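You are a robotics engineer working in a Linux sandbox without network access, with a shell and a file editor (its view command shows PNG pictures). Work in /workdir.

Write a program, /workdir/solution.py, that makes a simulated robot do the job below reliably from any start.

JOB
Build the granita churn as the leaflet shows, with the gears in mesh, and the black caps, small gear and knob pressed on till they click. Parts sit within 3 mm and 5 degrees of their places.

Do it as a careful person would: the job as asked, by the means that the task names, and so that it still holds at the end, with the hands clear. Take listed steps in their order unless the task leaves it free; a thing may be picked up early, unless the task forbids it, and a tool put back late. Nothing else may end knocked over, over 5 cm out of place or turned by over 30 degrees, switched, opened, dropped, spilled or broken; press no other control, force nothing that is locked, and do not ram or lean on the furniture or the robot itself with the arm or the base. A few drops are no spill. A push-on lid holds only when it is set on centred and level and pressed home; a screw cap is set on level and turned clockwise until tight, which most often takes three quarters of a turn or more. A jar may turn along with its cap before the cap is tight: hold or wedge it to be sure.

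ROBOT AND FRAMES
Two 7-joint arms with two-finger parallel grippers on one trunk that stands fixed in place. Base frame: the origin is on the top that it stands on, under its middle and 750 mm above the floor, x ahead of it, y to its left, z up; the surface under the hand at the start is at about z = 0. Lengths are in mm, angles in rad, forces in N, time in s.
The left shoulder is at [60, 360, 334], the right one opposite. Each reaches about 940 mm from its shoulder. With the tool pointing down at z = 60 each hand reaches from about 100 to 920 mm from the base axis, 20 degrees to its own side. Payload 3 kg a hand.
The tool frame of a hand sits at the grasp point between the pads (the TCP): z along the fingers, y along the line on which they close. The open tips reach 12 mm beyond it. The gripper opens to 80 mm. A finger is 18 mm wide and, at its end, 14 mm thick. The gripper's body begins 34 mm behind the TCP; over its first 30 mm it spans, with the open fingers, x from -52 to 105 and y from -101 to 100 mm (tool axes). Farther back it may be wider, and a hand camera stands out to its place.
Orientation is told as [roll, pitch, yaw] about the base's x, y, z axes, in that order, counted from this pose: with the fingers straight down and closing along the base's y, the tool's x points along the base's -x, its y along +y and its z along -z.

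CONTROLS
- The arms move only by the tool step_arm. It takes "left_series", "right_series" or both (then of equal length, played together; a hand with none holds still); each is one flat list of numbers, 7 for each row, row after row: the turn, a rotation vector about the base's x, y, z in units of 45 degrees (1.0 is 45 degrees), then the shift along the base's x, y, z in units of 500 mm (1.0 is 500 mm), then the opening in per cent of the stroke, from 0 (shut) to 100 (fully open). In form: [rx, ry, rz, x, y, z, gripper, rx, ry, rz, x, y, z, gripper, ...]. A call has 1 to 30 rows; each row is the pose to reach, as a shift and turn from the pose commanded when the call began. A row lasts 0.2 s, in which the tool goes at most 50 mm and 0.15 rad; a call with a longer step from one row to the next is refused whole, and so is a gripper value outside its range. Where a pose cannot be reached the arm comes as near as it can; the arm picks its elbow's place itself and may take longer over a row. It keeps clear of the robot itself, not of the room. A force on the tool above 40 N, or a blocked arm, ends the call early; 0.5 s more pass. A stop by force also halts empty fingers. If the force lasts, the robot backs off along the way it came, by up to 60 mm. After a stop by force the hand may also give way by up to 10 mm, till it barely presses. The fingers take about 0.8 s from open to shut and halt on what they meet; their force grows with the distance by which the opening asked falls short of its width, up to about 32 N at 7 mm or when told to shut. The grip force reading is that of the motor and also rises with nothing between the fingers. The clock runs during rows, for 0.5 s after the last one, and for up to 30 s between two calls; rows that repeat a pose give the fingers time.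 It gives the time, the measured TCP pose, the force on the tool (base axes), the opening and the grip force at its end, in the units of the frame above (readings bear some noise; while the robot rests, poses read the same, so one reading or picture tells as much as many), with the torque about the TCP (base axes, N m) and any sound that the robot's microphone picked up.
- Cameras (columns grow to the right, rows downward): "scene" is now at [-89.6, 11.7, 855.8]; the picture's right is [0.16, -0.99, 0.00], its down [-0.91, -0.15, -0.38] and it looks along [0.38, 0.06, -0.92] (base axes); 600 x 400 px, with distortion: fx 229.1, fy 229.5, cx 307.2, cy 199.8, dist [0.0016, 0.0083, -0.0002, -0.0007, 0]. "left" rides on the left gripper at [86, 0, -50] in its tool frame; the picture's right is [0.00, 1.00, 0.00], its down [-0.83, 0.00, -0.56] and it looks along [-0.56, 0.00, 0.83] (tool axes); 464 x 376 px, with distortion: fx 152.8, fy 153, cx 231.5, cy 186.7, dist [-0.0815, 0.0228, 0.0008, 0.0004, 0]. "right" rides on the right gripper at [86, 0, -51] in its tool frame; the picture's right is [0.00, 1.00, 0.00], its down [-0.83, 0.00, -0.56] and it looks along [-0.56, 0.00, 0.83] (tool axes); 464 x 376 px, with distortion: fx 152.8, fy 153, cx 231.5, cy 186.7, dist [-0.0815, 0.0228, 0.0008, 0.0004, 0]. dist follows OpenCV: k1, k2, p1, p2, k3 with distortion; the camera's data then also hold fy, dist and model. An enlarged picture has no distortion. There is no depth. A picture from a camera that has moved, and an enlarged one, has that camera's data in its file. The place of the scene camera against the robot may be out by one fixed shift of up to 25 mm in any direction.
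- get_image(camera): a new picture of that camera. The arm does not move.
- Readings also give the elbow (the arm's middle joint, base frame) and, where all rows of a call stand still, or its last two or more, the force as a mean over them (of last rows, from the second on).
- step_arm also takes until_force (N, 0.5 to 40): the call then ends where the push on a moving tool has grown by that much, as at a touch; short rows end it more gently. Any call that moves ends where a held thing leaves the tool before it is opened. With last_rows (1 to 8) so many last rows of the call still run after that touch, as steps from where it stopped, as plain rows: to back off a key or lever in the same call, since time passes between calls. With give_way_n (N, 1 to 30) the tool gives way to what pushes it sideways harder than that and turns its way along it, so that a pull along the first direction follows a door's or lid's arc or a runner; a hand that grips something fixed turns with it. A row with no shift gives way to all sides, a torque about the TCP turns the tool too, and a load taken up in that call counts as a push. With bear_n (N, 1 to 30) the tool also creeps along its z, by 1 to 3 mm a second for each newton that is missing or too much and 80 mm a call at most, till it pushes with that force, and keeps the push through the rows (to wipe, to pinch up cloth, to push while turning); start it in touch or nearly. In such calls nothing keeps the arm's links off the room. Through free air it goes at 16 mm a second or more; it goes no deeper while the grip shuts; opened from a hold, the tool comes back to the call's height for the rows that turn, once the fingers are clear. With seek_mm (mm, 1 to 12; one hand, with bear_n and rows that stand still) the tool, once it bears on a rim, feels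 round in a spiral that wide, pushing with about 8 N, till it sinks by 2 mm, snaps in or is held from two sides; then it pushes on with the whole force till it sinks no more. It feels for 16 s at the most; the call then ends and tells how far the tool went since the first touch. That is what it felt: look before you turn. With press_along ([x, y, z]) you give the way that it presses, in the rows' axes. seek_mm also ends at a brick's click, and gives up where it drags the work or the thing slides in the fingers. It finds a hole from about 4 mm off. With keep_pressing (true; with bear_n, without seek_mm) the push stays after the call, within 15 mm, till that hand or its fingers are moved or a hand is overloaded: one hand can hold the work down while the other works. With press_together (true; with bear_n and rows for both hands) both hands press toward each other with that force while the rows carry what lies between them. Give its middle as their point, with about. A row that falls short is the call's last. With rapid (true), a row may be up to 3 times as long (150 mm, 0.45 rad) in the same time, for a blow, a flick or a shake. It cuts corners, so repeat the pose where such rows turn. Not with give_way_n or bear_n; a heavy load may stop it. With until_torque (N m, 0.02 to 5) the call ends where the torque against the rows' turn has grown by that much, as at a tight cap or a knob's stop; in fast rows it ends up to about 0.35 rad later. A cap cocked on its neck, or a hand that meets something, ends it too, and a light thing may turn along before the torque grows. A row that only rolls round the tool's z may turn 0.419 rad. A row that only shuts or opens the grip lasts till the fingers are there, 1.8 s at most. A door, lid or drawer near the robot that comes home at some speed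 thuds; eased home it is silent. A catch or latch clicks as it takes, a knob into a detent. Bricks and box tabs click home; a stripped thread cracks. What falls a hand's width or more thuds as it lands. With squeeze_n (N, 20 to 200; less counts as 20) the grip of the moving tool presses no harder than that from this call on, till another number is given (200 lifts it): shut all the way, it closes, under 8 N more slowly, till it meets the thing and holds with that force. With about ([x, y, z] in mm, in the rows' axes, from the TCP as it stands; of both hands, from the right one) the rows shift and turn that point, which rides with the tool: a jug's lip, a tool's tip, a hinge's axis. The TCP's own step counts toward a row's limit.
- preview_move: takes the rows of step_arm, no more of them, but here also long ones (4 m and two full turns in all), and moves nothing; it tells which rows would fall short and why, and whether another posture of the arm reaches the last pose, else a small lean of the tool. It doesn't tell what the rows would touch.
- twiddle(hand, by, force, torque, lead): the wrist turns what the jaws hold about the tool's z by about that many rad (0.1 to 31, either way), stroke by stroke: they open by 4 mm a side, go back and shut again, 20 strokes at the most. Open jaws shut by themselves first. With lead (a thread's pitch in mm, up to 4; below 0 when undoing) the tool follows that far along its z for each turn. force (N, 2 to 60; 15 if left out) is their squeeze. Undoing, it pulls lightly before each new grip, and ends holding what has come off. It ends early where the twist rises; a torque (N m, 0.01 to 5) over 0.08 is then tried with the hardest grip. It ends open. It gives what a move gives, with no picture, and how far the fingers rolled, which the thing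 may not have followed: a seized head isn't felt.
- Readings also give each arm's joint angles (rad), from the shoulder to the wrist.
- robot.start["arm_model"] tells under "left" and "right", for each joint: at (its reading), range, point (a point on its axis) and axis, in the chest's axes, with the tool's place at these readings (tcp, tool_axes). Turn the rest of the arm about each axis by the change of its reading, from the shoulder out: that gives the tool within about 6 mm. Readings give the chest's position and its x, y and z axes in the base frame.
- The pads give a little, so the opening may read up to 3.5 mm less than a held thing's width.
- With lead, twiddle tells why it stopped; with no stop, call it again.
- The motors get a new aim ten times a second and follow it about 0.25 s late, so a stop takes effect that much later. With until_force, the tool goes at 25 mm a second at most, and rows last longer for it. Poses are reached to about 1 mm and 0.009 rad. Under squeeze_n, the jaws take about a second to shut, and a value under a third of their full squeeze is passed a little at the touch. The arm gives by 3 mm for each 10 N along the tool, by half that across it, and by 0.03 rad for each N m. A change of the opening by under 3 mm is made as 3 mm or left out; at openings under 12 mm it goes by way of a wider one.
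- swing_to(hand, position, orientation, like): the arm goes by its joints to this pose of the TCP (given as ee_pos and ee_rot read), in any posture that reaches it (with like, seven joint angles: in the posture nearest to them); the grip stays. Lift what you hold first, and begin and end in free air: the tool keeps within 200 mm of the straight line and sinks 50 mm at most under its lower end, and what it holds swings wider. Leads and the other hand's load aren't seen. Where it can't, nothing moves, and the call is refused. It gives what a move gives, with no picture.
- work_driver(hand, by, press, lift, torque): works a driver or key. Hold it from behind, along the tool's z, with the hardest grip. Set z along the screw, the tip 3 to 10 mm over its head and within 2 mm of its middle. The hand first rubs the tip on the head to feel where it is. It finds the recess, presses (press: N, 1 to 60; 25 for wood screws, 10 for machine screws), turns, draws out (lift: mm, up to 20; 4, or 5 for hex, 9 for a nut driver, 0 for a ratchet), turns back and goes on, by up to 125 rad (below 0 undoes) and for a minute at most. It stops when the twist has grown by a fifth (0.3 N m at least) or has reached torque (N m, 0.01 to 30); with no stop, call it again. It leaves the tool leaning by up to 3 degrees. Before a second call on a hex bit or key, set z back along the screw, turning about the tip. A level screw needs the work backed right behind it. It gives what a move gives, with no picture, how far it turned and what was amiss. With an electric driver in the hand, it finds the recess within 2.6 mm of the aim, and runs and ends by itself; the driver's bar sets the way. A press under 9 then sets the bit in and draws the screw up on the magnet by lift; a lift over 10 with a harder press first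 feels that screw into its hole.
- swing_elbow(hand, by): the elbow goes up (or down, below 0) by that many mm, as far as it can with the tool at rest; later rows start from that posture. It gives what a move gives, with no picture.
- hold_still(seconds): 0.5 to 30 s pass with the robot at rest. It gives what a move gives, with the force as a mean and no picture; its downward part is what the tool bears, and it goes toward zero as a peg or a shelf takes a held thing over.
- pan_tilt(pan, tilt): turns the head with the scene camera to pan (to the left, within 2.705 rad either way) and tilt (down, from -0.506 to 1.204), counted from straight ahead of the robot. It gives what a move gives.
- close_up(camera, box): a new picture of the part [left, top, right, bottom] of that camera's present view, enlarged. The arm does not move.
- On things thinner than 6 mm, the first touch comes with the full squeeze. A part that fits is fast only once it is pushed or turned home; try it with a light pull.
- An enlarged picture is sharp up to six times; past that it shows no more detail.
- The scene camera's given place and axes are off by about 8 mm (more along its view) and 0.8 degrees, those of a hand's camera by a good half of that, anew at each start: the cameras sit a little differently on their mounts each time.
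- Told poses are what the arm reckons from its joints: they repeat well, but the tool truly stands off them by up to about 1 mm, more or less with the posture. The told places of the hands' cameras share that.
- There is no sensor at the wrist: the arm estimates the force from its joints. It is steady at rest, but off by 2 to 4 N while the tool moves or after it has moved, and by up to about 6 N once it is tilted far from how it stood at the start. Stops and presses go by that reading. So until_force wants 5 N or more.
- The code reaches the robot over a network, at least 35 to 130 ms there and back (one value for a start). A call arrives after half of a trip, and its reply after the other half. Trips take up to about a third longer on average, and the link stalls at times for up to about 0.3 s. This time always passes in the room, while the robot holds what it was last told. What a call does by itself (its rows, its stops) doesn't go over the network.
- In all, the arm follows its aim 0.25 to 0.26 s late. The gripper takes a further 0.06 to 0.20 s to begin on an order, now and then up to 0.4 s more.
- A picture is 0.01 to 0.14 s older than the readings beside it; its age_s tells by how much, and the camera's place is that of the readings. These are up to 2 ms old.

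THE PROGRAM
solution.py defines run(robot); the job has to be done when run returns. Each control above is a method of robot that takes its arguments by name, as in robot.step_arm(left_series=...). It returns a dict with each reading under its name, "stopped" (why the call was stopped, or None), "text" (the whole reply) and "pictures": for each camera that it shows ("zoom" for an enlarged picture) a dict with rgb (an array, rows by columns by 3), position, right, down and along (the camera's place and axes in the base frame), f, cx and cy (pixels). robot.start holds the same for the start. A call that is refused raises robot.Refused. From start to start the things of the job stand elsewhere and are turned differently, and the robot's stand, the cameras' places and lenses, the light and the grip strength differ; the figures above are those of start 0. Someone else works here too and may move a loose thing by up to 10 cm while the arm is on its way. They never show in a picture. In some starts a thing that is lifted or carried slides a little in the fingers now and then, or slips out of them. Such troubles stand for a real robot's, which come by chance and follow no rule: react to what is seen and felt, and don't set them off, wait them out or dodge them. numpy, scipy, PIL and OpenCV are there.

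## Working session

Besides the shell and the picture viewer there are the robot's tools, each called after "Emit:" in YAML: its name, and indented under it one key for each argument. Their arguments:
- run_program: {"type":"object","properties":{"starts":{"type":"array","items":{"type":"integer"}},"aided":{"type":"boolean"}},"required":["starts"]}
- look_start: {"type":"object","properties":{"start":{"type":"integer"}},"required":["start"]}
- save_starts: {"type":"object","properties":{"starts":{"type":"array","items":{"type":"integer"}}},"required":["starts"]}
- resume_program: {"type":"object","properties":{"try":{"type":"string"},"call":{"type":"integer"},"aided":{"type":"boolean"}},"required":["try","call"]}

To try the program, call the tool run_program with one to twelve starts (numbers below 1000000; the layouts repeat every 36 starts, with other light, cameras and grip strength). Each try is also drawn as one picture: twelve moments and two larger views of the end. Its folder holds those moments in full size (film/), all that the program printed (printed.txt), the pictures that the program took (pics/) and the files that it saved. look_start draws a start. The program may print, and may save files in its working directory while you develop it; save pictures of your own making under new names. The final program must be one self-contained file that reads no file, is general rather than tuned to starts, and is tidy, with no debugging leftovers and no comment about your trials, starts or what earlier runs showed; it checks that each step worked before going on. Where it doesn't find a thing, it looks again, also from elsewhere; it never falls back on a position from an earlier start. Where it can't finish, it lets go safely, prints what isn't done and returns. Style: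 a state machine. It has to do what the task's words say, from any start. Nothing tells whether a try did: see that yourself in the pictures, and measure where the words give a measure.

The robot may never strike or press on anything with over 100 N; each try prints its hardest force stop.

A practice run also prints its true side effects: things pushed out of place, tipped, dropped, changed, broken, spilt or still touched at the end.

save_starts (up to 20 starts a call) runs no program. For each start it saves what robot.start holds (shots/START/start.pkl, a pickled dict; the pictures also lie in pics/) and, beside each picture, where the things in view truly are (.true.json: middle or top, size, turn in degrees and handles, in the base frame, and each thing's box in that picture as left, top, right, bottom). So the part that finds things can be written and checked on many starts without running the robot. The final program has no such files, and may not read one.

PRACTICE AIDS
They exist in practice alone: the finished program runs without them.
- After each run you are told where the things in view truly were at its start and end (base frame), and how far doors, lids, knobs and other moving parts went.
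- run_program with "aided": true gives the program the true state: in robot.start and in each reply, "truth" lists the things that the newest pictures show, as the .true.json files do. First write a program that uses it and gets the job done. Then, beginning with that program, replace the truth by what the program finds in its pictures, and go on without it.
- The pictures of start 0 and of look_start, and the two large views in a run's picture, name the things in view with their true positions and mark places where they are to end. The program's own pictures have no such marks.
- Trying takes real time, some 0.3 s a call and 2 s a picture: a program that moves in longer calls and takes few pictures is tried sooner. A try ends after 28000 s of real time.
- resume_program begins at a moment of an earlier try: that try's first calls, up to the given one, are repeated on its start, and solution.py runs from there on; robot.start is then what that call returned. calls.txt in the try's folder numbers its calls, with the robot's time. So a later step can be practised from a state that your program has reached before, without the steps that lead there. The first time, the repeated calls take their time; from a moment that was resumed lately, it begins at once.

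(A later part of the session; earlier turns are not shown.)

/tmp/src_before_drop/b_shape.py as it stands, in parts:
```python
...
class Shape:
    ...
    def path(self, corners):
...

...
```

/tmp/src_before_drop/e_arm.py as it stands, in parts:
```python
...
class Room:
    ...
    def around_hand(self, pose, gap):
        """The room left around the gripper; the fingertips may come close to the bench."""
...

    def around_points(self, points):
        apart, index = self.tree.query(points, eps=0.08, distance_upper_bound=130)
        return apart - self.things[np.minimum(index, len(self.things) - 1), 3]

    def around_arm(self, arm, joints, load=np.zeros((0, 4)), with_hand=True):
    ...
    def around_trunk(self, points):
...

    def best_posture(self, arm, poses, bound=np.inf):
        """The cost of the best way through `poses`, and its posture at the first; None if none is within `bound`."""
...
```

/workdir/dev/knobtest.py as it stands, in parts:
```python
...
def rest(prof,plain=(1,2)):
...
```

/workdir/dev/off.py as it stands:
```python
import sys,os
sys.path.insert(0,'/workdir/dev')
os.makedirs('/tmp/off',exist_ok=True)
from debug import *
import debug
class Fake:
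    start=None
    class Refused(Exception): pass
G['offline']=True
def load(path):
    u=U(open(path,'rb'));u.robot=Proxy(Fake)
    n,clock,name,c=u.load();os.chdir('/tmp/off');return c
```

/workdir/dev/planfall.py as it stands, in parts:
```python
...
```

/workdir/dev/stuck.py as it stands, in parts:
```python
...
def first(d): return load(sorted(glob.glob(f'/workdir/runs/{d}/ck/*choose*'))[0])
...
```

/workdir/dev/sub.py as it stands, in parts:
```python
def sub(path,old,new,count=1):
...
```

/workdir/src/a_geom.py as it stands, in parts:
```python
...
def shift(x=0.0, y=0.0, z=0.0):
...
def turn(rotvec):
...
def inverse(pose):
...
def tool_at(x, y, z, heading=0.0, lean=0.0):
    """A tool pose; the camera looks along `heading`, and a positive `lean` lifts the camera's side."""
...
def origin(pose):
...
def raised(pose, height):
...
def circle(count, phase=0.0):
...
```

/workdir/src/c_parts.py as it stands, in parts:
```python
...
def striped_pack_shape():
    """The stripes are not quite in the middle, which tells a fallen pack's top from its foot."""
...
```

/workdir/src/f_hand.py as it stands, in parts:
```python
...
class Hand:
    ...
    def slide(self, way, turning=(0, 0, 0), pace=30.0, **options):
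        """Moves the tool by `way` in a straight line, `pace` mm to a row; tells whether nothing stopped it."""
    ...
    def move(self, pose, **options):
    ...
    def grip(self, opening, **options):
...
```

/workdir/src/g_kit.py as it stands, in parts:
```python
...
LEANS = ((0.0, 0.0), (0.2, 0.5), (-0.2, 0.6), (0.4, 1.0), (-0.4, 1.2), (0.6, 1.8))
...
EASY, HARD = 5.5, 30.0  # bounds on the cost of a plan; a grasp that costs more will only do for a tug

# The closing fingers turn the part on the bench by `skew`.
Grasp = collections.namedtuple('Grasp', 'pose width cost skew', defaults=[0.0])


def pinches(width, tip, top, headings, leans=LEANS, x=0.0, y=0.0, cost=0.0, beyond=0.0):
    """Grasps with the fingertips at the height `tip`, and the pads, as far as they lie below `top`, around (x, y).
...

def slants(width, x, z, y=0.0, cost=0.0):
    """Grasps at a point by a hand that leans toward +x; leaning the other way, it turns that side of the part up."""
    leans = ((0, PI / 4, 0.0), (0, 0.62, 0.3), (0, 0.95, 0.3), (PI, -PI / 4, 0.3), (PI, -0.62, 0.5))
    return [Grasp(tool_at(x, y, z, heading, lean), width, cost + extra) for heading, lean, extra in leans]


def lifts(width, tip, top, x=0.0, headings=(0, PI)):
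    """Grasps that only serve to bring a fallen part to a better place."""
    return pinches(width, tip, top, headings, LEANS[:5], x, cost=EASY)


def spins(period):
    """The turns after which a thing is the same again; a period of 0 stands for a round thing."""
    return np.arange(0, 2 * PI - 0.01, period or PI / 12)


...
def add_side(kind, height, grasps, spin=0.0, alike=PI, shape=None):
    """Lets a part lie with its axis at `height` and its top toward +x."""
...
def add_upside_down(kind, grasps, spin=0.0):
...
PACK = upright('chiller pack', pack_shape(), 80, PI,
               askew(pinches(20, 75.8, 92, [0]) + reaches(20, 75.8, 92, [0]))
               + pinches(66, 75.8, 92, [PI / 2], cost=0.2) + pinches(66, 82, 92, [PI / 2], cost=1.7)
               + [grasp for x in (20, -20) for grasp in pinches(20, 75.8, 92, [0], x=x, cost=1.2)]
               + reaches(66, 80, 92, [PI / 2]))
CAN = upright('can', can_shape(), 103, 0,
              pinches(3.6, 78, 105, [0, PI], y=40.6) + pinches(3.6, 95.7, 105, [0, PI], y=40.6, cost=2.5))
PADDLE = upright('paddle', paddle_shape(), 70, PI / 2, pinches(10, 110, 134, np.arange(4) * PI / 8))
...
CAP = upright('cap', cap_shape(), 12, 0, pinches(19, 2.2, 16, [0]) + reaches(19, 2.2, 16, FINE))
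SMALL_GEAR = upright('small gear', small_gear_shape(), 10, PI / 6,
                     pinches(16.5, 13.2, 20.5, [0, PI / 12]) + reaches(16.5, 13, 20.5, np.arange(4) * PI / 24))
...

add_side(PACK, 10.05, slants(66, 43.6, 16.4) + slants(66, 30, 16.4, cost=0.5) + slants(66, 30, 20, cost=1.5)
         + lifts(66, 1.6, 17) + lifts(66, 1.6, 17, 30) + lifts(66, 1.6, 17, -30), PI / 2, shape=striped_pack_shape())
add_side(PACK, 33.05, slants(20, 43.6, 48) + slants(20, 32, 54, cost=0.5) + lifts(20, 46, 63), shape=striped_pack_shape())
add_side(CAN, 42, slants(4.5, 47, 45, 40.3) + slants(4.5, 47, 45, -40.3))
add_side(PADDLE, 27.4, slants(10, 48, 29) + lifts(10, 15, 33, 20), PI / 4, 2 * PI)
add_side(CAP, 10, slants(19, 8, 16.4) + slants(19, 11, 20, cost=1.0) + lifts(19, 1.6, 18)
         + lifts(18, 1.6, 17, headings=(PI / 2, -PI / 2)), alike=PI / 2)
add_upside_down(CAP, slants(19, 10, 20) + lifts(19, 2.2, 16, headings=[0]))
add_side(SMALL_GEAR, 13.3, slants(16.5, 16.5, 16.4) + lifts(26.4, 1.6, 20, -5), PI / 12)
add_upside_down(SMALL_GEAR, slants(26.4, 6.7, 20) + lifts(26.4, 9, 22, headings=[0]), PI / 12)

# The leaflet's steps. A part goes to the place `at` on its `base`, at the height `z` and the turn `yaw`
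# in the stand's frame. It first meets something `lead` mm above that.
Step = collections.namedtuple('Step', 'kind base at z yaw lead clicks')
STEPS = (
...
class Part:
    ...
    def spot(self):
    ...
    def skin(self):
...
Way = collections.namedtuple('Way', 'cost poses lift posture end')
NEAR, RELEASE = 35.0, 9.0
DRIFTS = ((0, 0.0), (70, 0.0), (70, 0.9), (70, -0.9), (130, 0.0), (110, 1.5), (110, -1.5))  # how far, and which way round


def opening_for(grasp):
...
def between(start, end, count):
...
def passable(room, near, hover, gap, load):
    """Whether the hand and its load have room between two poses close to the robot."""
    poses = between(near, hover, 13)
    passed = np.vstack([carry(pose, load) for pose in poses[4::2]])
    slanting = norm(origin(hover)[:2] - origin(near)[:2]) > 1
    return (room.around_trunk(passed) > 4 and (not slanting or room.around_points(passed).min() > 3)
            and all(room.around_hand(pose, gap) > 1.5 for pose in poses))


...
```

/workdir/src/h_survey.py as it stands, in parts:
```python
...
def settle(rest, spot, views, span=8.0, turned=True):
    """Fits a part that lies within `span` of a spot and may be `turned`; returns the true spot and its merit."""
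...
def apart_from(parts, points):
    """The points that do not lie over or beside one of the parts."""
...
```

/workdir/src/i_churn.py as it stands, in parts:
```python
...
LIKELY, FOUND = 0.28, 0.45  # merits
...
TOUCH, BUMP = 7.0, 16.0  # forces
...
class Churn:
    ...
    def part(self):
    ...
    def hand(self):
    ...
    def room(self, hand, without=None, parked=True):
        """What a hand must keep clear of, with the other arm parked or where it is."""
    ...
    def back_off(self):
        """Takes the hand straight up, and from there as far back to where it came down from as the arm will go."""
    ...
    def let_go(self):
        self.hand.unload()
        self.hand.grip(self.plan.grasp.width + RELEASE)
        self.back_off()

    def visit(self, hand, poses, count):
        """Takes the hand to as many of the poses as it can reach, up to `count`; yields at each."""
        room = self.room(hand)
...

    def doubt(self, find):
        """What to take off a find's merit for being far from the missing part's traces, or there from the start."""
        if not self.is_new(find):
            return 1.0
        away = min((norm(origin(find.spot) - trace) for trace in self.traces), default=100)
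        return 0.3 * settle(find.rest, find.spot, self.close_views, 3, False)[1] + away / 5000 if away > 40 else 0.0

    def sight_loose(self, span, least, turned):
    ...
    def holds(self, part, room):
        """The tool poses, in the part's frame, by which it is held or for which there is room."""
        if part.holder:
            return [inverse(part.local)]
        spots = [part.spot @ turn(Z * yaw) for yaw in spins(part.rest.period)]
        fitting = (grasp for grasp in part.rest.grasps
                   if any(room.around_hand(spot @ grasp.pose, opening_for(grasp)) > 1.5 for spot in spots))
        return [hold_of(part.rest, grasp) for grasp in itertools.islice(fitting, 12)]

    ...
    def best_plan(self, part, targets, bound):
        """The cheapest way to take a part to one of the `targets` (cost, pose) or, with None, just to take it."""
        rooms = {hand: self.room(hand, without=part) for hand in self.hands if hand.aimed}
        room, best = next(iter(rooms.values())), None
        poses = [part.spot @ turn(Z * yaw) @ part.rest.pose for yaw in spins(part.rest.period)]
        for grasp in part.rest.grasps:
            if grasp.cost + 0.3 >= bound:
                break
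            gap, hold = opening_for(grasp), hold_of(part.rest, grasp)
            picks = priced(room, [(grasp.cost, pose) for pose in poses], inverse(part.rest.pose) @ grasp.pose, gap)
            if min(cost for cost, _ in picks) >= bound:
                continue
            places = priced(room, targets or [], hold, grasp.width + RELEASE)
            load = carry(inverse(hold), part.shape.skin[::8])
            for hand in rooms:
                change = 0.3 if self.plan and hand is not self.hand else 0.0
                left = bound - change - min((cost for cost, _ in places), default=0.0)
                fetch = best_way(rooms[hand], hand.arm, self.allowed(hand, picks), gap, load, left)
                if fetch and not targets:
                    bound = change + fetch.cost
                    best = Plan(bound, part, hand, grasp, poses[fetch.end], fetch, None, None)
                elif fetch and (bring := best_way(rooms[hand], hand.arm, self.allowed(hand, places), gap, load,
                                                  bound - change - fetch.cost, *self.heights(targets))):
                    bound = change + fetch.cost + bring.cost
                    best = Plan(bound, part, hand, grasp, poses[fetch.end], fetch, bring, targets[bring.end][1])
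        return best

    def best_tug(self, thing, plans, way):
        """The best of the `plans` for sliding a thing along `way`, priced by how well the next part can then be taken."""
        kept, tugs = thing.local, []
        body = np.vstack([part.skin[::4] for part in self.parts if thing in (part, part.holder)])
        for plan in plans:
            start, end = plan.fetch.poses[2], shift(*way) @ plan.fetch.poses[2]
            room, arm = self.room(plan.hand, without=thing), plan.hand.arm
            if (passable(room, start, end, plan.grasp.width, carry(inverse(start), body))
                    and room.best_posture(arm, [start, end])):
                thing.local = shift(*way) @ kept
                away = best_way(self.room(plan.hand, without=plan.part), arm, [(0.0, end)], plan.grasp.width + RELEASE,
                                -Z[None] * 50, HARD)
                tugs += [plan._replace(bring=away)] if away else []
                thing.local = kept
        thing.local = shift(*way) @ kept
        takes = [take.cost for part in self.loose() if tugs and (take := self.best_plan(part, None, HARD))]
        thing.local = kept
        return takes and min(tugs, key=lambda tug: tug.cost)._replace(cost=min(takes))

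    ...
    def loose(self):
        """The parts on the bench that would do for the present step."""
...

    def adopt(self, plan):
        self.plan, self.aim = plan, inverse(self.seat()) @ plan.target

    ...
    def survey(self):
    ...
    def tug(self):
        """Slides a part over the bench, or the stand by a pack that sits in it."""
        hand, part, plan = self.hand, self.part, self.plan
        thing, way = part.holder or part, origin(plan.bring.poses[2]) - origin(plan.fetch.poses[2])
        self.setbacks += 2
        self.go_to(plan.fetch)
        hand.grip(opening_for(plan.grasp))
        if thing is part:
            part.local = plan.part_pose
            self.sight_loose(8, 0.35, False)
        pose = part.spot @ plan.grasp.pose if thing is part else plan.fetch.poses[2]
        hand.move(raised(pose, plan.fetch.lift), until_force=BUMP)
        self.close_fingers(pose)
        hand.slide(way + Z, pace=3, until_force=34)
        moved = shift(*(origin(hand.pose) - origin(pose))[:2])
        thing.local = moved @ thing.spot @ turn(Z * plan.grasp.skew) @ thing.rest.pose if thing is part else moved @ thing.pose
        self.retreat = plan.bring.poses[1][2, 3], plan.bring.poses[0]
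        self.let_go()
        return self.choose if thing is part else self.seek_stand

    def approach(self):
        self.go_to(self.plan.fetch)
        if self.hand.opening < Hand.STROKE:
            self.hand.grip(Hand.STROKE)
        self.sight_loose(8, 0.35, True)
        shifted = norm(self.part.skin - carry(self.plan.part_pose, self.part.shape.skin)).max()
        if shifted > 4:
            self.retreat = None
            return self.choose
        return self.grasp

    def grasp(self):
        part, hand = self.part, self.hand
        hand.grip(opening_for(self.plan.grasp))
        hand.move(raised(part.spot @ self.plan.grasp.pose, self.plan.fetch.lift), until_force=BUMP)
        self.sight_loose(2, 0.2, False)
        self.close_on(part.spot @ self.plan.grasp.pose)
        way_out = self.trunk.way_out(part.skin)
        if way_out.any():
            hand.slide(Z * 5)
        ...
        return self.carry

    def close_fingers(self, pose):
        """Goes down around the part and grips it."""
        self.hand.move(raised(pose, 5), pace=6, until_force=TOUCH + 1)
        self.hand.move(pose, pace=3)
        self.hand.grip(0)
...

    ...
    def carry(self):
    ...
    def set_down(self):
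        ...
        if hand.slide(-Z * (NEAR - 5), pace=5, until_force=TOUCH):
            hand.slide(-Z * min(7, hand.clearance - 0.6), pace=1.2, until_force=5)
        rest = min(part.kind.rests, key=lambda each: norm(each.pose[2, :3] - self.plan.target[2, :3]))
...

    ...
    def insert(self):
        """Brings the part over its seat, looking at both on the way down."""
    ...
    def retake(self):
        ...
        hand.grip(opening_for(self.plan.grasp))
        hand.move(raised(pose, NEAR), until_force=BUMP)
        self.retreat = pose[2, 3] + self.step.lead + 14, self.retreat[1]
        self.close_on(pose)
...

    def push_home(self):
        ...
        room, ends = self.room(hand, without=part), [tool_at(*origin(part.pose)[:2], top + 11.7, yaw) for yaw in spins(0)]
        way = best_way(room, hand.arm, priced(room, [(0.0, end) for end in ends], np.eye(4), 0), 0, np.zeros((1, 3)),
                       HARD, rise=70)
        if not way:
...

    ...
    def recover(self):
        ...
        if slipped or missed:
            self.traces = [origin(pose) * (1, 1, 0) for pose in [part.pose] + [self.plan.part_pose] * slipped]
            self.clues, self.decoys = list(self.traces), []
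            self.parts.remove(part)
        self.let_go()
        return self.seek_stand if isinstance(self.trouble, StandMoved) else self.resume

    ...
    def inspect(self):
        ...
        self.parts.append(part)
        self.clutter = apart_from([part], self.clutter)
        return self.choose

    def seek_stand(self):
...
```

```bash
cd /workdir/dev && cat plan.py; ls lay | head -50 | tr '\n' ' '; ls hard | tr '\n' ' '; cat why2.py; nproc
```

```text
"""Offline: plan the whole job from a survey checkpoint."""
from off import *
def whole(path,verbose=False,fell=None):
    c=load(path);c.leads,c.decoys,c.traces=[],[],[];c.close_views=[];c.trunk=TRUNK;out=[];t0=time.process_time();q={h.name:c.parks[h.name] for h in c.hands};n=0
    while len(c.built)<13 and n<24+20*bool(fell):
        n+=1;t=time.process_time()
        if fell: fell(c,out)
        try: r=c.choose()
        except Trouble as e: out.append(f'FAIL {e}');break
        if r==c.make_room:
            try:
                if c.make_room()==c.trim_margins: c.trim_margins()
            except Trouble as e:
                out.append(f'TRIM {c.step.kind.name} {time.process_time()-t:.0f}s')
                if c.setbacks>=12: break
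                continue
            pl=c.plan;way=origin(pl.bring.poses[2])-origin(pl.fetch.poses[2]);th=c.part.holder or c.part;th.local=shift(*way)@th.spot@turn(Z*pl.grasp.skew*(th is c.part))@th.rest.pose
            out.append(f'TUG {th.kind.name} {way.round()[:2]} by {c.part.kind.name} {c.hand.name[0]} g{pl.grasp.cost:.1f} c{pl.cost:.1f} {time.process_time()-t:.0f}s');continue
        if r!=c.approach: out.append('MISSING '+c.step.kind.name);break
        pl=c.plan;h=pl.hand;part=pl.part;room=c.room(h);flag=''
        if not next(room.routes(h.arm,q[h.name],pl.fetch.posture,np.zeros((0,4))),None): flag+=' NOROUTE1'
        hold=inverse(pl.bring.poses[2])@pl.target;load_=as_balls(thinned(carry(hold,part.shape.skin),20),12.)
        if not next(c.room(h,without=part).routes(h.arm,pl.fetch.posture,pl.bring.posture,load_),None): flag+=' NOROUTE2'
        if flag: c.barred.append((h.name,(pl.fetch if '1' in flag else pl.bring).poses[-1]))
        else:
            q={k:c.parks[k] for k in q};q[h.name]=pl.bring.posture
            if on_bench(part.kind,pl.target): rest=min(part.kind.rests,key=lambda e:norm(e.pose[2,:3]-pl.target[2,:3]));part.lay(rest,pl.target@inverse(rest.pose))
            else: part.attach(c.stand,pl.target);c.built.append(part);c.barred=[]
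        t=time.process_time()-t;lean=np.degrees(np.arccos(-pl.fetch.poses[2][2,2].clip(-1,1)));lean2=np.degrees(np.arccos(-pl.bring.poses[2][2,2].clip(-1,1)))
        if verbose or flag or part.rest is not part.kind.rests[0] or on_bench(part.kind,pl.target) or pl.cost>4 or part.kind is KNOB or t>10:
            out.append(f"{part.kind.name[:9]}{'>b'+str(part.kind.rests.index(part.rest)) if on_bench(part.kind,pl.target) else ''} {h.name[0]} c{pl.cost:.1f} g{pl.grasp.cost:.1f} w{pl.grasp.width:.0f}{f' skew{pl.grasp.skew}' if pl.grasp.skew else ''} l{lean:.0f}/{lean2:.0f} {t:.0f}s{flag}")
    return c,out,time.process_time()-t0
if __name__=='__main__':
    for d in sys.argv[1:]:
        f=glob.glob(f'/workdir/dev/lay/{d}.pkl') or sorted(glob.glob(f'/workdir/runs/{d}/ck/*choose*')) or glob.glob(f'/workdir/dev/hard/{d[1:]}.pkl');d=d.lstrip('@')
        if not f: print(d,'no checkpoint');continue
        c,out,t=whole(f[0])
        if len(c.built)<13:
            c.failed=None
            with open(f'/workdir/dev/hard/{d}.pkl','wb') as o: P(o).dump((0,0,'choose',c))
        print(d,f'{t:.0f}s',' | '.join(out),flush=True)
0.pkl 034_start56.npy 034_start58.npy 035_start51.npy 036_start40.npy 036_start43.npy 036_start48.npy 036_start49.npy 036_start50.npy 036_start52.npy 037_start75.npy 037_start77.npy 037_start80.npy 037_start81.npy 037_start83.npy 039_start72.npy 039_start73.npy 039_start74.npy 039_start89.npy 039_start90.npy 040_start105.npy 040_start106.npy 040_start78.npy 040_start82.npy 040_start91.npy 040_start93.npy 043_start101.npy 043_start139.npy 043_start63.npy 043_start64.npy 043_start66.npy 043_start68.npy 043_start71.npy 1.pkl 10.pkl 11.pkl 12.pkl 13.pkl 14.pkl 15.pkl 16.pkl 17.pkl 18.pkl 19.pkl 2.pkl 20.pkl 21.pkl 22.pkl 27.pkl 28.pkl 034_start45.pkl 034_start46.pkl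 035_start42.pkl 035_start67.pkl 035_start69.pkl 035_start70.pkl f0_0.pkl f0_1.pkl f0_2.pkl f0_3.pkl f0_4.pkl f0_5.pkl f0_7.pkl f0_8.pkl f0_9.pkl from zoom import *
ims=[]
for d in sys.argv[1:]:
  c=load(f'/workdir/dev/hard/{d}.pkl')
  for part in c.loose():
    rooms={h:c.room(h,without=part) for h in c.hands};room=rooms[c.hands[0]];n=0;res=[]
    for g in part.rest.grasps:
        for yaw in spins(part.rest.period):
            pose=part.spot@turn(Z*yaw)@g.pose;res.append((room.around_hand(pose,opening_for(g)),g,pose))
    res.sort(key=lambda r:-r[0]);print(d,part.kind.name,p6(part.spot).round()[[0,1,5]],'fits',sum(r[0]>1.5 for r in res),'best',round(res[0][0],1),p6(res[0][2]@POINTING_DOWN).round())
    I=zoom(c,part,[res[0][2]],220,1.0);cv2.putText(I,f'{d} {part.kind.name} {res[0][0]:.0f}',(5,20),0,.55,(255,255,255));ims.append(I)
    for r,g,pose in res:
            if r<1.5: break
            for h in c.hands:
                f=rooms[h].best_posture(h.arm,[pose])
                if not f or n>2: continue
                n+=1;out=np.r_[unit(min(origin(pose)[:2]-np.vstack([(0,0),room.trunk.axes]),key=norm)),0];txt='';ld=carry(inverse(pose),part.skin[::8])
                for (dr,a),lift in itertools.product(DRIFTS[:5],(35,22)):
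                    near,hov=raised(pose,lift),shift(*carry(turn(Z*a),dr*out)+Z*130)@pose;ps=between(near,hov,7);passed=np.vstack([carry(q,ld) for q in ps[2:]])
                    f2=rooms[h].best_posture(h.arm,between(hov,near,3)+[pose])
                    txt+=f' ({dr},{a},{lift}):t{room.around_trunk(passed):.0f},p{room.around_points(passed).min():.0f},h{min(room.around_hand(q,opening_for(g)) for q in ps):.0f},'+(f'c{f2[0]:.0f}' if f2 else '-')
                print('  ',h.name[0],f'g{g.cost:.1f} w{g.width:.0f} room {r:.0f} cost {f[0]:.1f}',p6(pose@POINTING_DOWN).round()[3:],txt)
while len(ims)%3: ims.append(0*ims[0])
cv2.imwrite('/tmp/a.png',np.vstack([np.hstack(ims[i:i+3]) for i in range(0,len(ims),3)]))
2
```

```bash
cd /workdir/dev && ls lay/*.pkl | xargs -n1 basename | tr '\n' ' '; cat zoom.py; (timeout 540 python3 planfall.py 1 10 11 12 13 14 15 > /tmp/pf1.txt 2>&1 &) ; timeout 540 python3 planfall.py 1 16 17 18 19 20 21 > /tmp/pf2.txt 2>&1; cat /tmp/pf1.txt /tmp/pf2.txt | cut -c1-330
```

```text
0.pkl 1.pkl 10.pkl 11.pkl 12.pkl 13.pkl 14.pkl 15.pkl 16.pkl 17.pkl 18.pkl 19.pkl 2.pkl 20.pkl 21.pkl 22.pkl 27.pkl 28.pkl 29.pkl 3.pkl 30.pkl 31.pkl 32.pkl 33.pkl 34.pkl 35.pkl 4.pkl 5.pkl 6.pkl 7.pkl 8.pkl 9.pkl from plan import *
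def zoom(c,part,poses=(),R=260,S=1.2):
    x0,y0=origin(part.pose)[:2];n=int(2*R*S);I=np.zeros((n,n,3),np.uint8)
    px=lambda P:np.c_[(y0-P[:,1]+R)*S,(x0-P[:,0]+R)*S].astype(int)
    def draw(P,r,col=None):
        P=P[np.argsort(P[:,2])];cm=cv2.applyColorMap(np.arange(256,dtype=np.uint8)[None],cv2.COLORMAP_JET)[0]
        for p,z in zip(px(P),P[:,2]): cv2.circle(I,tuple(map(int,p)),r,col or tuple(map(int,cm[int(np.clip(z*255/250,0,255))])),-1)
    draw(c.clutter[:,:3],4);draw(TRUNK.balls[TRUNK.balls[:,2]<110,:3],1,(120,120,120))
    draw(np.vstack([p.skin for p in c.parts if p is not part]),1);draw(part.skin,1,(255,255,255))
    for T in poses:
        for p in px(carry(T,hand_corners(30))): cv2.circle(I,tuple(map(int,p)),2,(255,0,255),-1)
    return I
if __name__=='__main__':
    ims=[]
    for d in sys.argv[1:]:
        c,out,t=whole(sorted(glob.glob(f'/workdir/runs/{d}/ck/*choose*'))[0]);print(d,out[-1],len(c.built),p6(c.stand.pose).round(),c.walls)
        if len(c.built)==13: continue
        part=[p for p in c.parts if p.kind is c.step.kind and p.holder is None][0];room=c.room(c.hands[0],without=part)
        best=max(((room.around_hand(part.spot@turn(Z*y)@g.pose,opening_for(g)),i,part.spot@turn(Z*y)@g.pose) for i,g in enumerate(part.rest.grasps) for y in spins(part.rest.period)),key=lambda r:r[0])
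        I=zoom(c,part,[best[2]],220,1.0);cv2.putText(I,f'{d} {part.kind.name} {best[0]:.0f}',(5,20),0,.55,(255,255,255));ims.append(I)
    while len(ims)%3: ims.append(0*ims[0])
    cv2.imwrite('/tmp/a.png',np.vstack([np.hstack(ims[i:i+3]) for i in range(0,len(ims),3)]))
10 61s p r c4.4 g1.2 w66 l23/23 1s | p r c4.2 g1.2 w66 l23/23 1s | 
   FELL pack r1 [ 208 -496 -110] | TUG stand [36. 21.] by pack r g0.7 c10.7 5s | p>b1 r c12.7 g5.5 w66 l0/0 16s | p>b0 r c9.1 g0.3 w66 l36/54 3s | 
   FELL can r1 [ 452 -281   26] | TRIM can 11s | TRIM can 11s | TRIM can 11s
11 40s 
   FELL pack r2 [111  49  87] | p>b0 l c12.7 g6.7 w20 l23/67 4s | 
   FELL can r1 [287 116  97] | can>b0 r c3.2 g0.3 w4 l36/54 4s | can r c4.1 g2.5 w4 l0/0 2s | 
   FELL paddle r1 [ 256 -368 -111] | TRIM paddle 9s | TRIM paddle 9s | TRIM paddle 9s
16 31s p r c4.7 g1.7 w20 l11/11 2s | 
   FELL pack r1 [250 318 -55] | p>b0 r c4.5 g0.8 w66 l36/54 3s | 
   FELL can r1 [436 277  97] | can>b0 l c5.3 g0.3 w4 l36/54 4s | can l c4.1 g2.5 w4 l0/0 1s | 
   FELL paddle r1 [ 341 -143  156] | paddle l c4.3 g0.0 w10 l45/45 1s | 
   FELL cap r2 [ 258 -465 -110] | cap>b1 l c5.2 g0.3 w19 l54/36 4s | cap r c2.9 g0.3 w19 l36/54 1s | 
   FELL small gear r1 [277  -6 110] | TUG stand [  0. -42.] by pack r g0.7 c0.5 4s | small gea r c1.4 g0.0 w16 l45/45 1s | knob>b0 l c7.3 g5.5 w18 l0/0 2s | knob r c2.3 g0.4 w18 l37/51 0s
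17 3s 
   FELL pack r2 [104 247 138] | TRIM pack 0s | TRIM pack 0s | TRIM pack 0s
/workdir/dev/plan.py:8: UserWarning: Gimbal lock detected. Setting third angle to zero since it is not possible to uniquely determine all angles.
  try: r=c.choose()
18 62s 
   FELL pack r1 [105 142 130] | p>b0 r c14.2 g5.5 w66 l0/90 27s | p r c4.0 g1.2 w66 l23/23 2s | 
   FELL can r1 [452 160 106] | can>b0 r c3.4 g0.3 w4 l36/54 4s | can r c4.1 g2.5 w4 l0/0 2s | 
   FELL paddle r1 [ 329 -417   31] | paddle r c4.0 g0.0 w10 l45/45 1s | 
   FELL cap r2 [ 340 -304 -120] | cap>b1 r c4.2 g0.3 w19 l54/36 6s | cap l c2.8 g0.3 w19 l36/54 0s | 
   FELL small gear r2 [166  22 168] | small gea>b1 r c4.2 g0.3 w26 l54/36 5s | small gea l c1.7 g0.3 w16 l36/54 1s | knob>b0 l c15.8 g10.9 w18 skew-0.3 l23/23 4s | knob l c2.8 g0.4 w18 l37/51 1s
19 5s 
   FELL pack r2 [249 245 -55] | TRIM pack 0s | TRIM pack 0s | TRIM pack 0s
20 3s 
   FELL pack r1 [ 162  332 -176] | TRIM pack 0s | TRIM pack 0s | TRIM pack 0s
21 68s p r c4.1 g1.2 w66 l23/23 2s | 
   FELL pack r2 [224 247 106] | p>b2 r c8.2 g6.7 w20 l23/23 6s | p>b0 r c3.8 g0.3 w20 l36/54 1s | 
   FELL can r1 [431 111  99] | can>b0 r c3.4 g0.3 w4 l36/54 6s | can r c4.1 g2.5 w4 l0/0 2s | 
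   FELL paddle r1 [ 246 -153  -16] | paddle>b1 l c10.6 g6.5 w10 l23/23 4s | paddle r c4.2 g0.0 w10 l45/45 0s | 
   FELL cap r2 [ 246 -516 -160] | cap>b1 r c4.0 g0.3 w19 l54/36 6s | cap r c2.5 g0.3 w19 l36/54 1s | 
   FELL small gear r1 [ 492 -222 -118] | TRIM small gear 11s | TRIM small gear 11s | TRIM small gear 13s
```

```bash
cd /workdir/dev && timeout 300 python3 why2.py f1_10 f1_11 f1_17 f1_19 f1_20 f1_21 2>&1 | cut -c1-260
```

```text
f1_10 can [ 452. -281.   26.] fits 0 best -7.1 [ 477. -225.   45.    0.   36.   26.]
f1_11 paddle [ 256. -368. -111.] fits 0 best -5.6 [ 249. -386.   29.    0.   23.   69.]
f1_17 chiller pack [104. 247. 138.] fits 0 best -6.9 [105. 246.  60.   0.  23. -42.]
f1_19 chiller pack [249. 245. -55.] fits 0 best -4.1 [248. 246.  60.   0. -23. -55.]
f1_20 chiller pack [ 162.  332. -176.] fits 0 best -0.6 [ 193.  335.   16.    0.  -23. -176.]
f1_21 small gear [ 492. -222. -118.] fits 0 best -0.6 [ 484. -237.   16.    0.   45. -118.]
```

View /tmp/a.png

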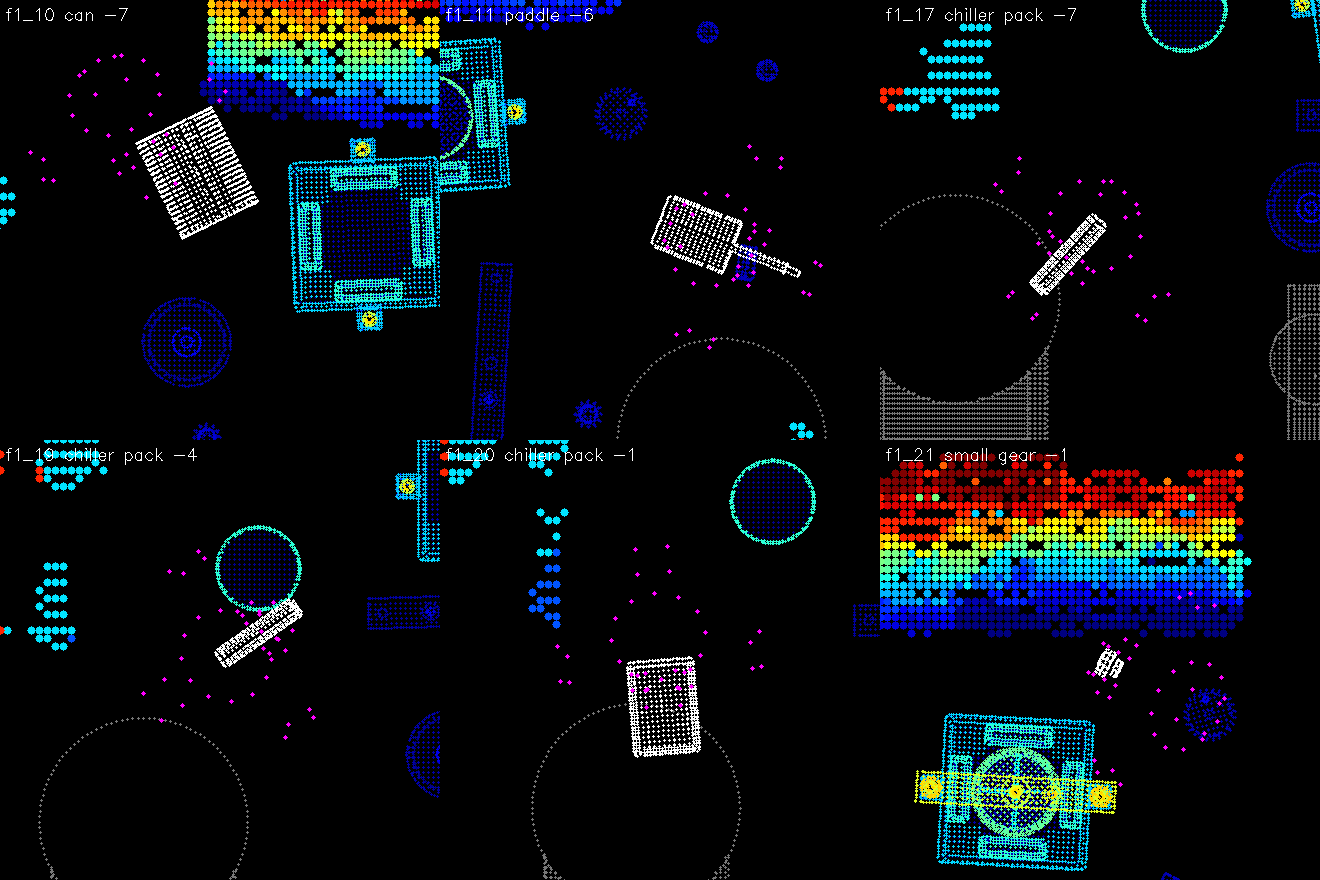

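```bash
cd /workdir && cat src/a_geom.py | sed -n 1,102p
```

```text
"""Builds the granita churn of the leaflet with a two-armed robot.

The program is a state machine (class Churn, at the end of the file). It rests on
  - shapes of the parts and of the hand, which serve both for seeing and for keeping clear,
  - an edge fitter that finds a shape's pose in calibrated pictures,
  - a survey that maps the bench and proposes where each part lies,
  - an arm model that chooses postures and ways between them.
Lengths are in mm, angles in rad; a pose is a 4 x 4 matrix.
"""
import collections
import contextlib
import functools
import itertools

import cv2
import numpy as np
from scipy import ndimage
from scipy.sparse.csgraph import dijkstra
from scipy.spatial import ConvexHull, cKDTree
from scipy.spatial.transform import Rotation

# ---------------------------------------------------------------- poses

PI = np.pi
X, Y, Z = np.eye(3)
POINTING_DOWN = np.diag([-1.0, 1.0, -1.0, 1.0])


def shift(x=0.0, y=0.0, z=0.0):
    pose = np.eye(4)
    pose[:3, 3] = x, y, z
    return pose


def turn(rotvec):
    pose = np.eye(4)
    pose[:3, :3] = cv2.Rodrigues(np.asarray(rotvec, float))[0]
    return pose


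def standing(x, y, z=0.0, yaw=0.0):
    return shift(x, y, z) @ turn(Z * yaw)


def inverse(pose):
    back = np.eye(4)
    back[:3, :3] = pose[:3, :3].T
    back[:3, 3] = -pose[:3, :3].T @ pose[:3, 3]
    return back


def carry(pose, points):
    return np.asarray(points, float) @ pose[:3, :3].T + pose[:3, 3]


def tool_at(x, y, z, heading=0.0, lean=0.0):
    """A tool pose; the camera looks along `heading`, and a positive `lean` lifts the camera's side."""
    return standing(x, y, z, heading) @ turn(Y * lean) @ POINTING_DOWN


def origin(pose):
    return pose[:3, 3].copy()


def yaw_of(pose):
    return np.arctan2(pose[1, 0], pose[0, 0])


def tilt_of(pose):
    return np.arccos(np.clip(pose[2, 2], -1, 1))


def wrap(angle, period=2 * PI):
    return (angle + period / 2) % period - period / 2


def norm(vectors):
    return np.linalg.norm(vectors, axis=-1)


def unit(vectors):
    return vectors / np.maximum(norm(vectors), 1e-9)[..., None]


def rotvec_between(start, end):
    """The turn, about the base's axes, that takes one pose's axes to the other's."""
    return Rotation.from_matrix(end[:3, :3] @ start[:3, :3].T).as_rotvec()


def nudged(pose, step):
    """The pose shifted by step[:3] and turned by step[3:], both in its own axes."""
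    return pose @ shift(*step[:3]) @ turn(step[3:])


def raised(pose, height):
    return shift(z=height) @ pose


def circle(count, phase=0.0):
    angles = phase + np.arange(count) * 2 * PI / count
    return np.stack([np.cos(angles), np.sin(angles), np.zeros(count)], 1)
```

```bash
cd /workdir && cp -r src /tmp/src_046 && cat > /tmp/e2.py <<'EOF'
import sys;sys.path.insert(0,'/workdir/dev')
from sub import *
G='src/g_kit.py';C='src/i_churn.py'
sub(G,'''# The closing fingers turn the part on the bench by `skew`.
Grasp = collections.namedtuple('Grasp', 'pose width cost skew', defaults=[0.0])
''','''# The closing fingers turn the part on the bench by `skew`. They come in along their own axis for the last `entry` mm.
Grasp = collections.namedtuple('Grasp', 'pose width cost skew entry', defaults=[0.0, 0.0])
''')
sub(G,'''def slants(width, x, z, y=0.0, cost=0.0):''','''def slants(width, x, z, y=0.0, cost=0.0, entry=0.0):''')
sub(G,'''width, cost + extra) for heading, lean, extra in leans]''','''width, cost + extra, entry=entry) for heading, lean, extra in leans]''')
between(G,'def lifts(','def spins(','''def lifts(width, tip, top, places=(0,), headings=(0, PI)):
    """Grasps, at some places along x, that only serve to bring a fallen part to a better spot."""
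    leans = LEANS + ((-0.55, 2.0), (0.85, 2.4))
    return [grasp for x in places for grasp in pinches(width, tip, top, headings, leans, x, cost=EASY + abs(x) / 30)]


def drags(top, places=(0,)):
    """Grasps of no width: the fingertips only bear on the top of a fallen part, to draw it out of a tight spot."""
    grasps = []
    for x, heading, lean in itertools.product(places, spins(PI / 6), (0, 0.45, -0.45, 0.9)):
        pose = tool_at(0, 0, 0, heading, lean)
        touch = carry(pose, (-9 * np.sign(lean), 0, 11.7))
        grasps.append(Grasp(shift(*(x, 0, top) - touch) @ pose, 0.0, HARD + 15 + 2 * abs(lean) + abs(x) / 20))
    return grasps


''')
between(G,'add_side(PACK, 10.05','# The leaflet\'s steps','''add_side(PACK, 10.05, slants(66, 43.6, 16.4) + slants(66, 30, 16.4, cost=0.5) + slants(66, 30, 20, cost=1.5)
         + lifts(66, 1.6, 17, (0, 20, -20, 36, -36)) + drags(20.1, (0, 34, -34)), PI / 2, shape=striped_pack_shape())
add_side(PACK, 33.05, slants(20, 43.6, 48) + slants(20, 32, 54, cost=0.5) + lifts(20, 46, 63, (0, 20, -20, 36, -36))
         + drags(66.1, (0, 28, -28)), shape=striped_pack_shape())
add_side(CAN, 42, slants(4.5, 47, 45, 40.3, entry=40) + slants(4.5, 47, 45, -40.3, entry=40) + drags(83.5, (0, 30, -30)))
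add_side(PADDLE, 27.4, slants(10, 48, 29) + lifts(10, 15, 33, (20, 45)) + lifts(54.9, 42, 57, (-20, -50)), PI / 4, 2 * PI)
add_side(CAP, 10, slants(19, 8, 16.4) + slants(19, 11, 20, cost=1.0) + lifts(19, 1.6, 18)
         + lifts(18, 1.6, 17, headings=(PI / 2, -PI / 2)) + drags(19.5), alike=PI / 2)
add_upside_down(CAP, slants(19, 10, 20) + lifts(19, 2.2, 16, headings=[0]))
add_side(SMALL_GEAR, 13.3, slants(16.5, 16.5, 16.4) + lifts(26.4, 1.6, 20, [-5])
         + lifts(22, 3, 20, headings=(PI / 2, -PI / 2)) + drags(26, [-5]), PI / 12)
add_upside_down(SMALL_GEAR, slants(26.4, 6.7, 20) + lifts(26.4, 9, 22, headings=[0]), PI / 12)

''')
sub(C,'''        fitting = (grasp for grasp in part.rest.grasps
                   if any(''','''        fitting = (grasp for grasp in part.rest.grasps if grasp.cost < HARD
                   and any(''')
sub(C,'''        self.hand.grip(self.plan.grasp.width + RELEASE)
        self.back_off()
''','''        self.hand.grip(self.plan.grasp.width + RELEASE)
        if self.plan.grasp.entry and self.retreat:
            self.hand.slide(-self.hand.pose[:3, 2] * self.plan.grasp.entry, pace=10)
        self.back_off()
''')
sub(C,'''    def adopt(self, plan):''','''    def mislay(self, *poses):
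        """Forgets where the part is; it will be looked for near these poses first."""
        self.traces = [origin(pose) * (1, 1, 0) for pose in poses]
        self.clues, self.decoys = list(self.traces), []
        self.parts.remove(self.part)

    def adopt(self, plan):''')
sub(C,'''            self.traces = [origin(pose) * (1, 1, 0) for pose in [part.pose] + [self.plan.part_pose] * slipped]
            self.clues, self.decoys = list(self.traces), []
            self.parts.remove(part)
''','''            self.mislay(part.pose, *[self.plan.part_pose] * slipped)
''')
between(C,"        hand.move(raised(pose, plan.fetch.lift), until_force=BUMP)\n        self.close_fingers(pose)","    def approach(",'''        self.come_near(pose, plan.fetch.lift)
        if plan.grasp.width:
            self.close_fingers(pose)
            hand.slide(way + Z, pace=3, until_force=34)
        elif not hand.slide(-Z * (plan.fetch.lift + 4), pace=3, until_force=TOUCH):
            hand.slide(-Z * 2.5)
            hand.slide(way, pace=3, until_force=25)
        moved = shift(*(origin(hand.pose) - origin(pose))[:2])
        thing.local = moved @ thing.spot @ turn(Z * plan.grasp.skew) @ thing.rest.pose if thing is part else moved @ thing.pose
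        self.retreat = plan.bring.poses[1][2, 3], plan.bring.poses[0]
        self.let_go()
        if not plan.grasp.width:
            self.mislay(part.pose)
        return self.resume if thing is part else self.seek_stand

''')
sub(C,"        hand.move(raised(part.spot @ self.plan.grasp.pose, self.plan.fetch.lift), until_force=BUMP)\n","        self.come_near(part.spot @ self.plan.grasp.pose, self.plan.fetch.lift)\n")
sub(C,'''    def close_fingers(self, pose):
        """Goes down around the part and grips it."""
        self.hand.move(raised(pose, 5), pace=6, until_force=TOUCH + 1)
''','''    def come_near(self, pose, height):
        self.hand.move(raised(pose @ shift(z=-self.plan.grasp.entry), height), until_force=BUMP)

    def close_fingers(self, pose):
        """Goes down around the part and grips it."""
        entry = self.plan.grasp.entry
        for stop in (pose @ shift(z=-entry), pose @ shift(z=-5)) if entry else [raised(pose, 5)]:
            self.hand.move(stop, pace=6, until_force=TOUCH + 1)
''')
sub(C,"        hand.move(raised(pose, NEAR), until_force=BUMP)\n","        self.come_near(pose, NEAR)\n")
sub(C,"min(7, hand.clearance - 0.6)","min(7, hand.clearance - 1.6)")
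sub(C,'''        self.clutter = apart_from([part], self.clutter)
        return self.choose
''','''        if self.was_there(part) > LIKELY:
            self.clutter = apart_from([part], self.clutter)
        return self.choose
''')
sub(C,'''        return 0.3 * settle(find.rest, find.spot, self.close_views, 3, False)[1] + away / 5000 if away > 40 else 0.0
''','''        return 0.3 * self.was_there(find) + away / 5000 if away > 40 else 0.0
''')
sub(C,'''    def doubt(self, find):''','''    def was_there(self, find):
        """A find's merit in the pictures of the survey."""
        return settle(find.rest, find.spot, self.close_views, 3, False)[1]

    def doubt(self, find):''')
EOF
python3 /tmp/e2.py && cd dev && timeout 500 python3 plan.py @f1_10 @f1_11 @f1_17 @f1_19 @f1_20 @f1_21 2>&1 | cut -c1-300
```

```text
f1_10 34s TUG can [-42.   0.] by can r g45.0 c0.6 1s | can>b0 r c2.4 g0.0 w4 l45/45 2s | can r c4.2 g2.5 w4 l0/0 1s | lid r c3.1 g1.8 w27 l34/34 12s | small gea l c4.3 g2.4 w16 l50/50 3s | TUG stand [21. 36.] by chiller pack r g1.2 c18.8 8s | knob r c19.8 g14.4 w18 skew-0.65 l54/34 2s
f1_11 23s paddle>b1 l c9.2 g7.4 w55 l23/23 9s | paddle r c3.6 g0.0 w10 l45/45 1s | small gea r c5.3 g2.6 w16 l54/54 2s | knob>b0 r c13.5 g7.7 w18 l46/46 3s | knob l c4.8 g0.0 w18 l45/43 1s
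f1_17 32s chiller p>b2 r c10.1 g7.9 w20 l23/23 5s | chiller p>b0 r c2.3 g0.3 w20 l36/54 2s | can l c4.1 g2.5 w4 l0/0 2s | paddle l c4.1 g1.2 w10 l23/23 2s | bridge>b0 l c7.5 g5.6 w8 l11/11 6s | knob r c3.5 g0.0 w18 l45/43 1s
f1_19 60s chiller p>b2 l c13.1 g6.7 w20 l11/11 3s | chiller p>b0 r c2.0 g0.0 w20 l45/45 1s | can r c4.4 g2.5 w4 l0/0 2s | bridge>b0 r c6.5 g4.5 w30 l23/23 3s | TUG stand [-110.    0.] by chiller pack l g0.7 c3.1 33s | knob>b0 l c11.2 g6.0 w18 l11/11 4s | knob r c2.2 g0.4 w18 l37/51 0s
f1_20 0s TRIM chiller pack 0s
f1_21 21s TUG stand [21. 36.] by chiller pack r g0.7 c3.3 7s | small gea r c4.0 g0.3 w16 l36/54 9s | knob>b0 l c8.7 g5.5 w18 l0/0 3s | knob r c3.2 g0.4 w18 l37/51 1s
```

```bash
cd /workdir/dev && cat > why3.py <<'EOF'
from plan import *
for d in sys.argv[1:]:
  c=load(f'/workdir/dev/hard/{d}.pkl')
  for part in c.loose():
    rooms={h:c.room(h,without=part) for h in c.hands};room=rooms[c.hands[0]]
    res=[(room.around_hand(part.spot@g.pose,opening_for(g)),g) for g in part.rest.grasps]
    ok=[(r,g) for r,g in res if r>1.5];print(d,p6(part.spot),len(ok),'fit;',[(round(r),round(g.cost),[bool(rooms[h].best_posture(h.arm,[part.spot@g.pose])) for h in c.hands]) for r,g in ok[:12]])
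    pl=c.best_plan(part,None,3*HARD);print(pl and (pl.hand.name,pl.cost,pl.grasp.width,p6(pl.fetch.poses[2]@POINTING_DOWN)))
EOF
python3 why3.py f1_20
```

```text
f1_20 [ 161.5   332.43    0.      0.      0.   -175.56] 5 fit; [(4, 8, [True, True]), (8, 9, [True, False]), (8, 48, [True, True]), (5, 48, [True, True]), (8, 48, [False, False])]
None
```

```bash
cd /workdir/dev && python3 why2.py f1_20 | cut -c1-420
```

```text
f1_20 chiller pack [ 162.  332. -176.] fits 5 best 8.2 [198. 337.  34.  -0.  52.  34.]
   r g48.5 w0 room 8 cost 2.3 [ -0.  52. -56.]  (0,0.0,35):t-46,p1,h-8,c2 (0,0.0,22):t-46,p1,h-8,c2 (70,0.0,35):t-24,p1,h8,c2 (70,0.0,22):t-24,p1,h7,c2 (70,0.9,35):t-28,p1,h8,c2 (70,0.9,22):t-28,p0,h7,c2 (70,-0.9,35):t-32,p1,h8,c2 (70,-0.9,22):t-32,p0,h7,c2 (130,0.0,35):t-4,p2,h8,c2 (130,0.0,22):t-4,p2,h7,c2
   l g48.5 w0 room 8 cost 2.6 [ -0.  52. -56.]  (0,0.0,35):t-46,p1,h-8,c3 (0,0.0,22):t-46,p1,h-8,c3 (70,0.0,35):t-24,p1,h8,c3 (70,0.0,22):t-24,p1,h7,c3 (70,0.9,35):t-28,p1,h8,c3 (70,0.9,22):t-28,p0,h7,c3 (70,-0.9,35):t-32,p1,h8,c3 (70,-0.9,22):t-32,p0,h7,c3 (130,0.0,35):t-4,p2,h8,- (130,0.0,22):t-4,p2,h7,c3
   r g8.7 w66 room 8 cost 1.5 [   0.  -32. -176.]  (0,0.0,35):t-46,p1,h9,c2 (0,0.0,22):t-46,p1,h9,c2 (70,0.0,35):t-23,p1,h9,c2 (70,0.0,22):t-23,p1,h10,c2 (70,0.9,35):t-28,p0,h9,- (70,0.9,22):t-28,p1,h10,- (70,-0.9,35):t-32,p1,h9,c2 (70,-0.9,22):t-32,p1,h10,c2 (130,0.0,35):t-4,p2,h9,c2 (130,0.0,22):t-4,p1,h10,c2
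```

```bash
cd /workdir && cat > /tmp/e3.py <<'EOF'
import sys;sys.path.insert(0,'/workdir/dev')
from sub import *
G='src/g_kit.py';C='src/i_churn.py'
sub(C,'''        """The cheapest way to take a part to one of the `targets` (cost, pose) or, with None, just to take it."""
''','''        """The cheapest way to take a part to one of the `targets` (cost, pose) or, with None, just to take it.

        With a `bound` over HARD the part is to be tugged, so it needs no room to be lifted.
        """
''')
sub(C,"load = carry(inverse(hold), part.shape.skin[::8])\n            for hand in rooms","load = carry(inverse(hold), part.shape.skin[::8]) if lifted else NO_LOAD\n            for hand in rooms")
sub(C,"        room, best = next(iter(rooms.values())), None\n","        room, best, lifted = next(iter(rooms.values())), None, bound <= HARD\n")
sub(C,"-Z[None] * 50, HARD)","NO_LOAD, HARD)")
sub(C,"0, np.zeros((1, 3)),\n                       HARD, rise=70)","0, NO_LOAD,\n                       HARD, rise=70)")
sub(G,"NEAR, RELEASE = 35.0, 9.0\n","NEAR, RELEASE = 35.0, 9.0\nNO_LOAD = -50 * Z[None]  # a point inside the hand\n")
EOF
python3 /tmp/e3.py && cd dev && sed -i 's/        if r==c.make_room:/        if r==c.make_room:/; s/c=load(path);c.leads/c=load(path);c.setbacks=0;c.leads/' plan.py && timeout 500 python3 plan.py @f1_20 2>&1 | cut -c1-300;  (timeout 1500 python3 planfall.py 2 0 1 2 3 4 5 6 7 8 9 10 11 12 13 14 15 > /tmp/pf1.txt 2>&1 &) ; (timeout 1500 python3 planfall.py 2 16 17 18 19 20 21 22 27 28 29 30 31 32 33 34 35 > /tmp/pf2.txt 2>&1 &)
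```

```text
f1_20 2s TRIM chiller pack 1s | TRIM chiller pack 1s | TRIM chiller pack 1s
```

```bash
cd /workdir && cat > /tmp/e4.py <<'EOF'
import sys;sys.path.insert(0,'/workdir/dev')
from sub import *
G='src/g_kit.py';C='src/i_churn.py';A='src/e_arm.py'
sub(A,'''    def around_points(self, points):
        apart, index = self.tree.query(points, eps=0.08, distance_upper_bound=130)
        return apart - self.things[np.minimum(index, len(self.things) - 1), 3]
''','''    def around_points(self, points, with_trunk=True):
        apart, index = self.tree.query(points, eps=0.08, distance_upper_bound=130)
        apart = np.where(with_trunk | (index < len(self.things) - len(self.trunk.balls)), apart, np.inf)
        return apart - self.things[np.minimum(index, len(self.things) - 1), 3]
''')
sub(G,"room.around_points(passed).min() > 3)","room.around_points(passed, False).min() > 3)")
EOF
python3 /tmp/e4.py && cd dev && timeout 500 python3 plan.py @f1_20 2>&1 | cut -c1-300
```

```text
f1_20 3s TRIM chiller pack 1s | TRIM chiller pack 1s | TRIM chiller pack 1s
```

```bash
cd /workdir/dev && cat > why4.py <<'EOF'
from plan import *
for d in sys.argv[1:]:
  c=load(f'/workdir/dev/hard/{d}.pkl')
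  for part in c.loose():
    pl=c.best_plan(part,None,3*HARD);print(d,part.kind.name,p6(part.spot).round(),pl and (pl.hand.name,pl.cost,pl.grasp.width,p6(pl.fetch.poses[2]@POINTING_DOWN)))
    if not pl: continue
    room=c.room(pl.hand,without=part);body=part.skin[::4];start=pl.fetch.poses[2]
    for L in (42,75,110):
      txt=''
      for way in L*circle(12):
        end=shift(*way)@start;ps=between(start,end,13);passed=np.vstack([carry(q@inverse(start),body) for q in ps[4::2]])
        txt+=f' t{room.around_trunk(passed):.0f},p{min(99,room.around_points(passed,False).min()):.0f},h{min(room.around_hand(q,pl.grasp.width) for q in ps):.0f}'+('+' if room.best_posture(pl.hand.arm,[start,end]) else '-')
      print(L,txt)
EOF
python3 why4.py f1_20
```

```text
f1_20 chiller pack [ 162.  332.    0.    0.    0. -176.] ('right', np.float64(11.482898071315098), 66, array([199.26, 335.36,  16.08,   0.  ,  48.7 ,   4.44]))
42  t-5,p76,h-4- t-6,p56,h-7- t-11,p48,h3- t-16,p99,h6- t-16,p99,h-8- t-16,p99,h-11+ t-16,p99,h-11+ t-16,p99,h-11+ t-16,p99,h-1+ t-16,p99,h6- t-10,p99,h3- t-6,p93,h-4+
75  t6,p74,h-19- t3,p42,h-29- t-5,p28,h-18- t-16,p47,h-14- t-16,p99,h-11- t-16,p99,h-11+ t-16,p99,h-19+ t-16,p99,h-13+ t-16,p99,h-5- t-13,p91,h-17- t-2,p78,h-27- t4,p60,h-25-
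110  t13,p52,h-23- t13,p24,h-30- t1,p26,h-33- t-16,p43,h-29- t-16,p99,h-12- t-16,p99,h-24- t-16,p99,h-24- t-16,p99,h-24- t-16,p99,h-5- t-6,p58,h-29- t6,p60,h-39- t13,p25,h-24-
```

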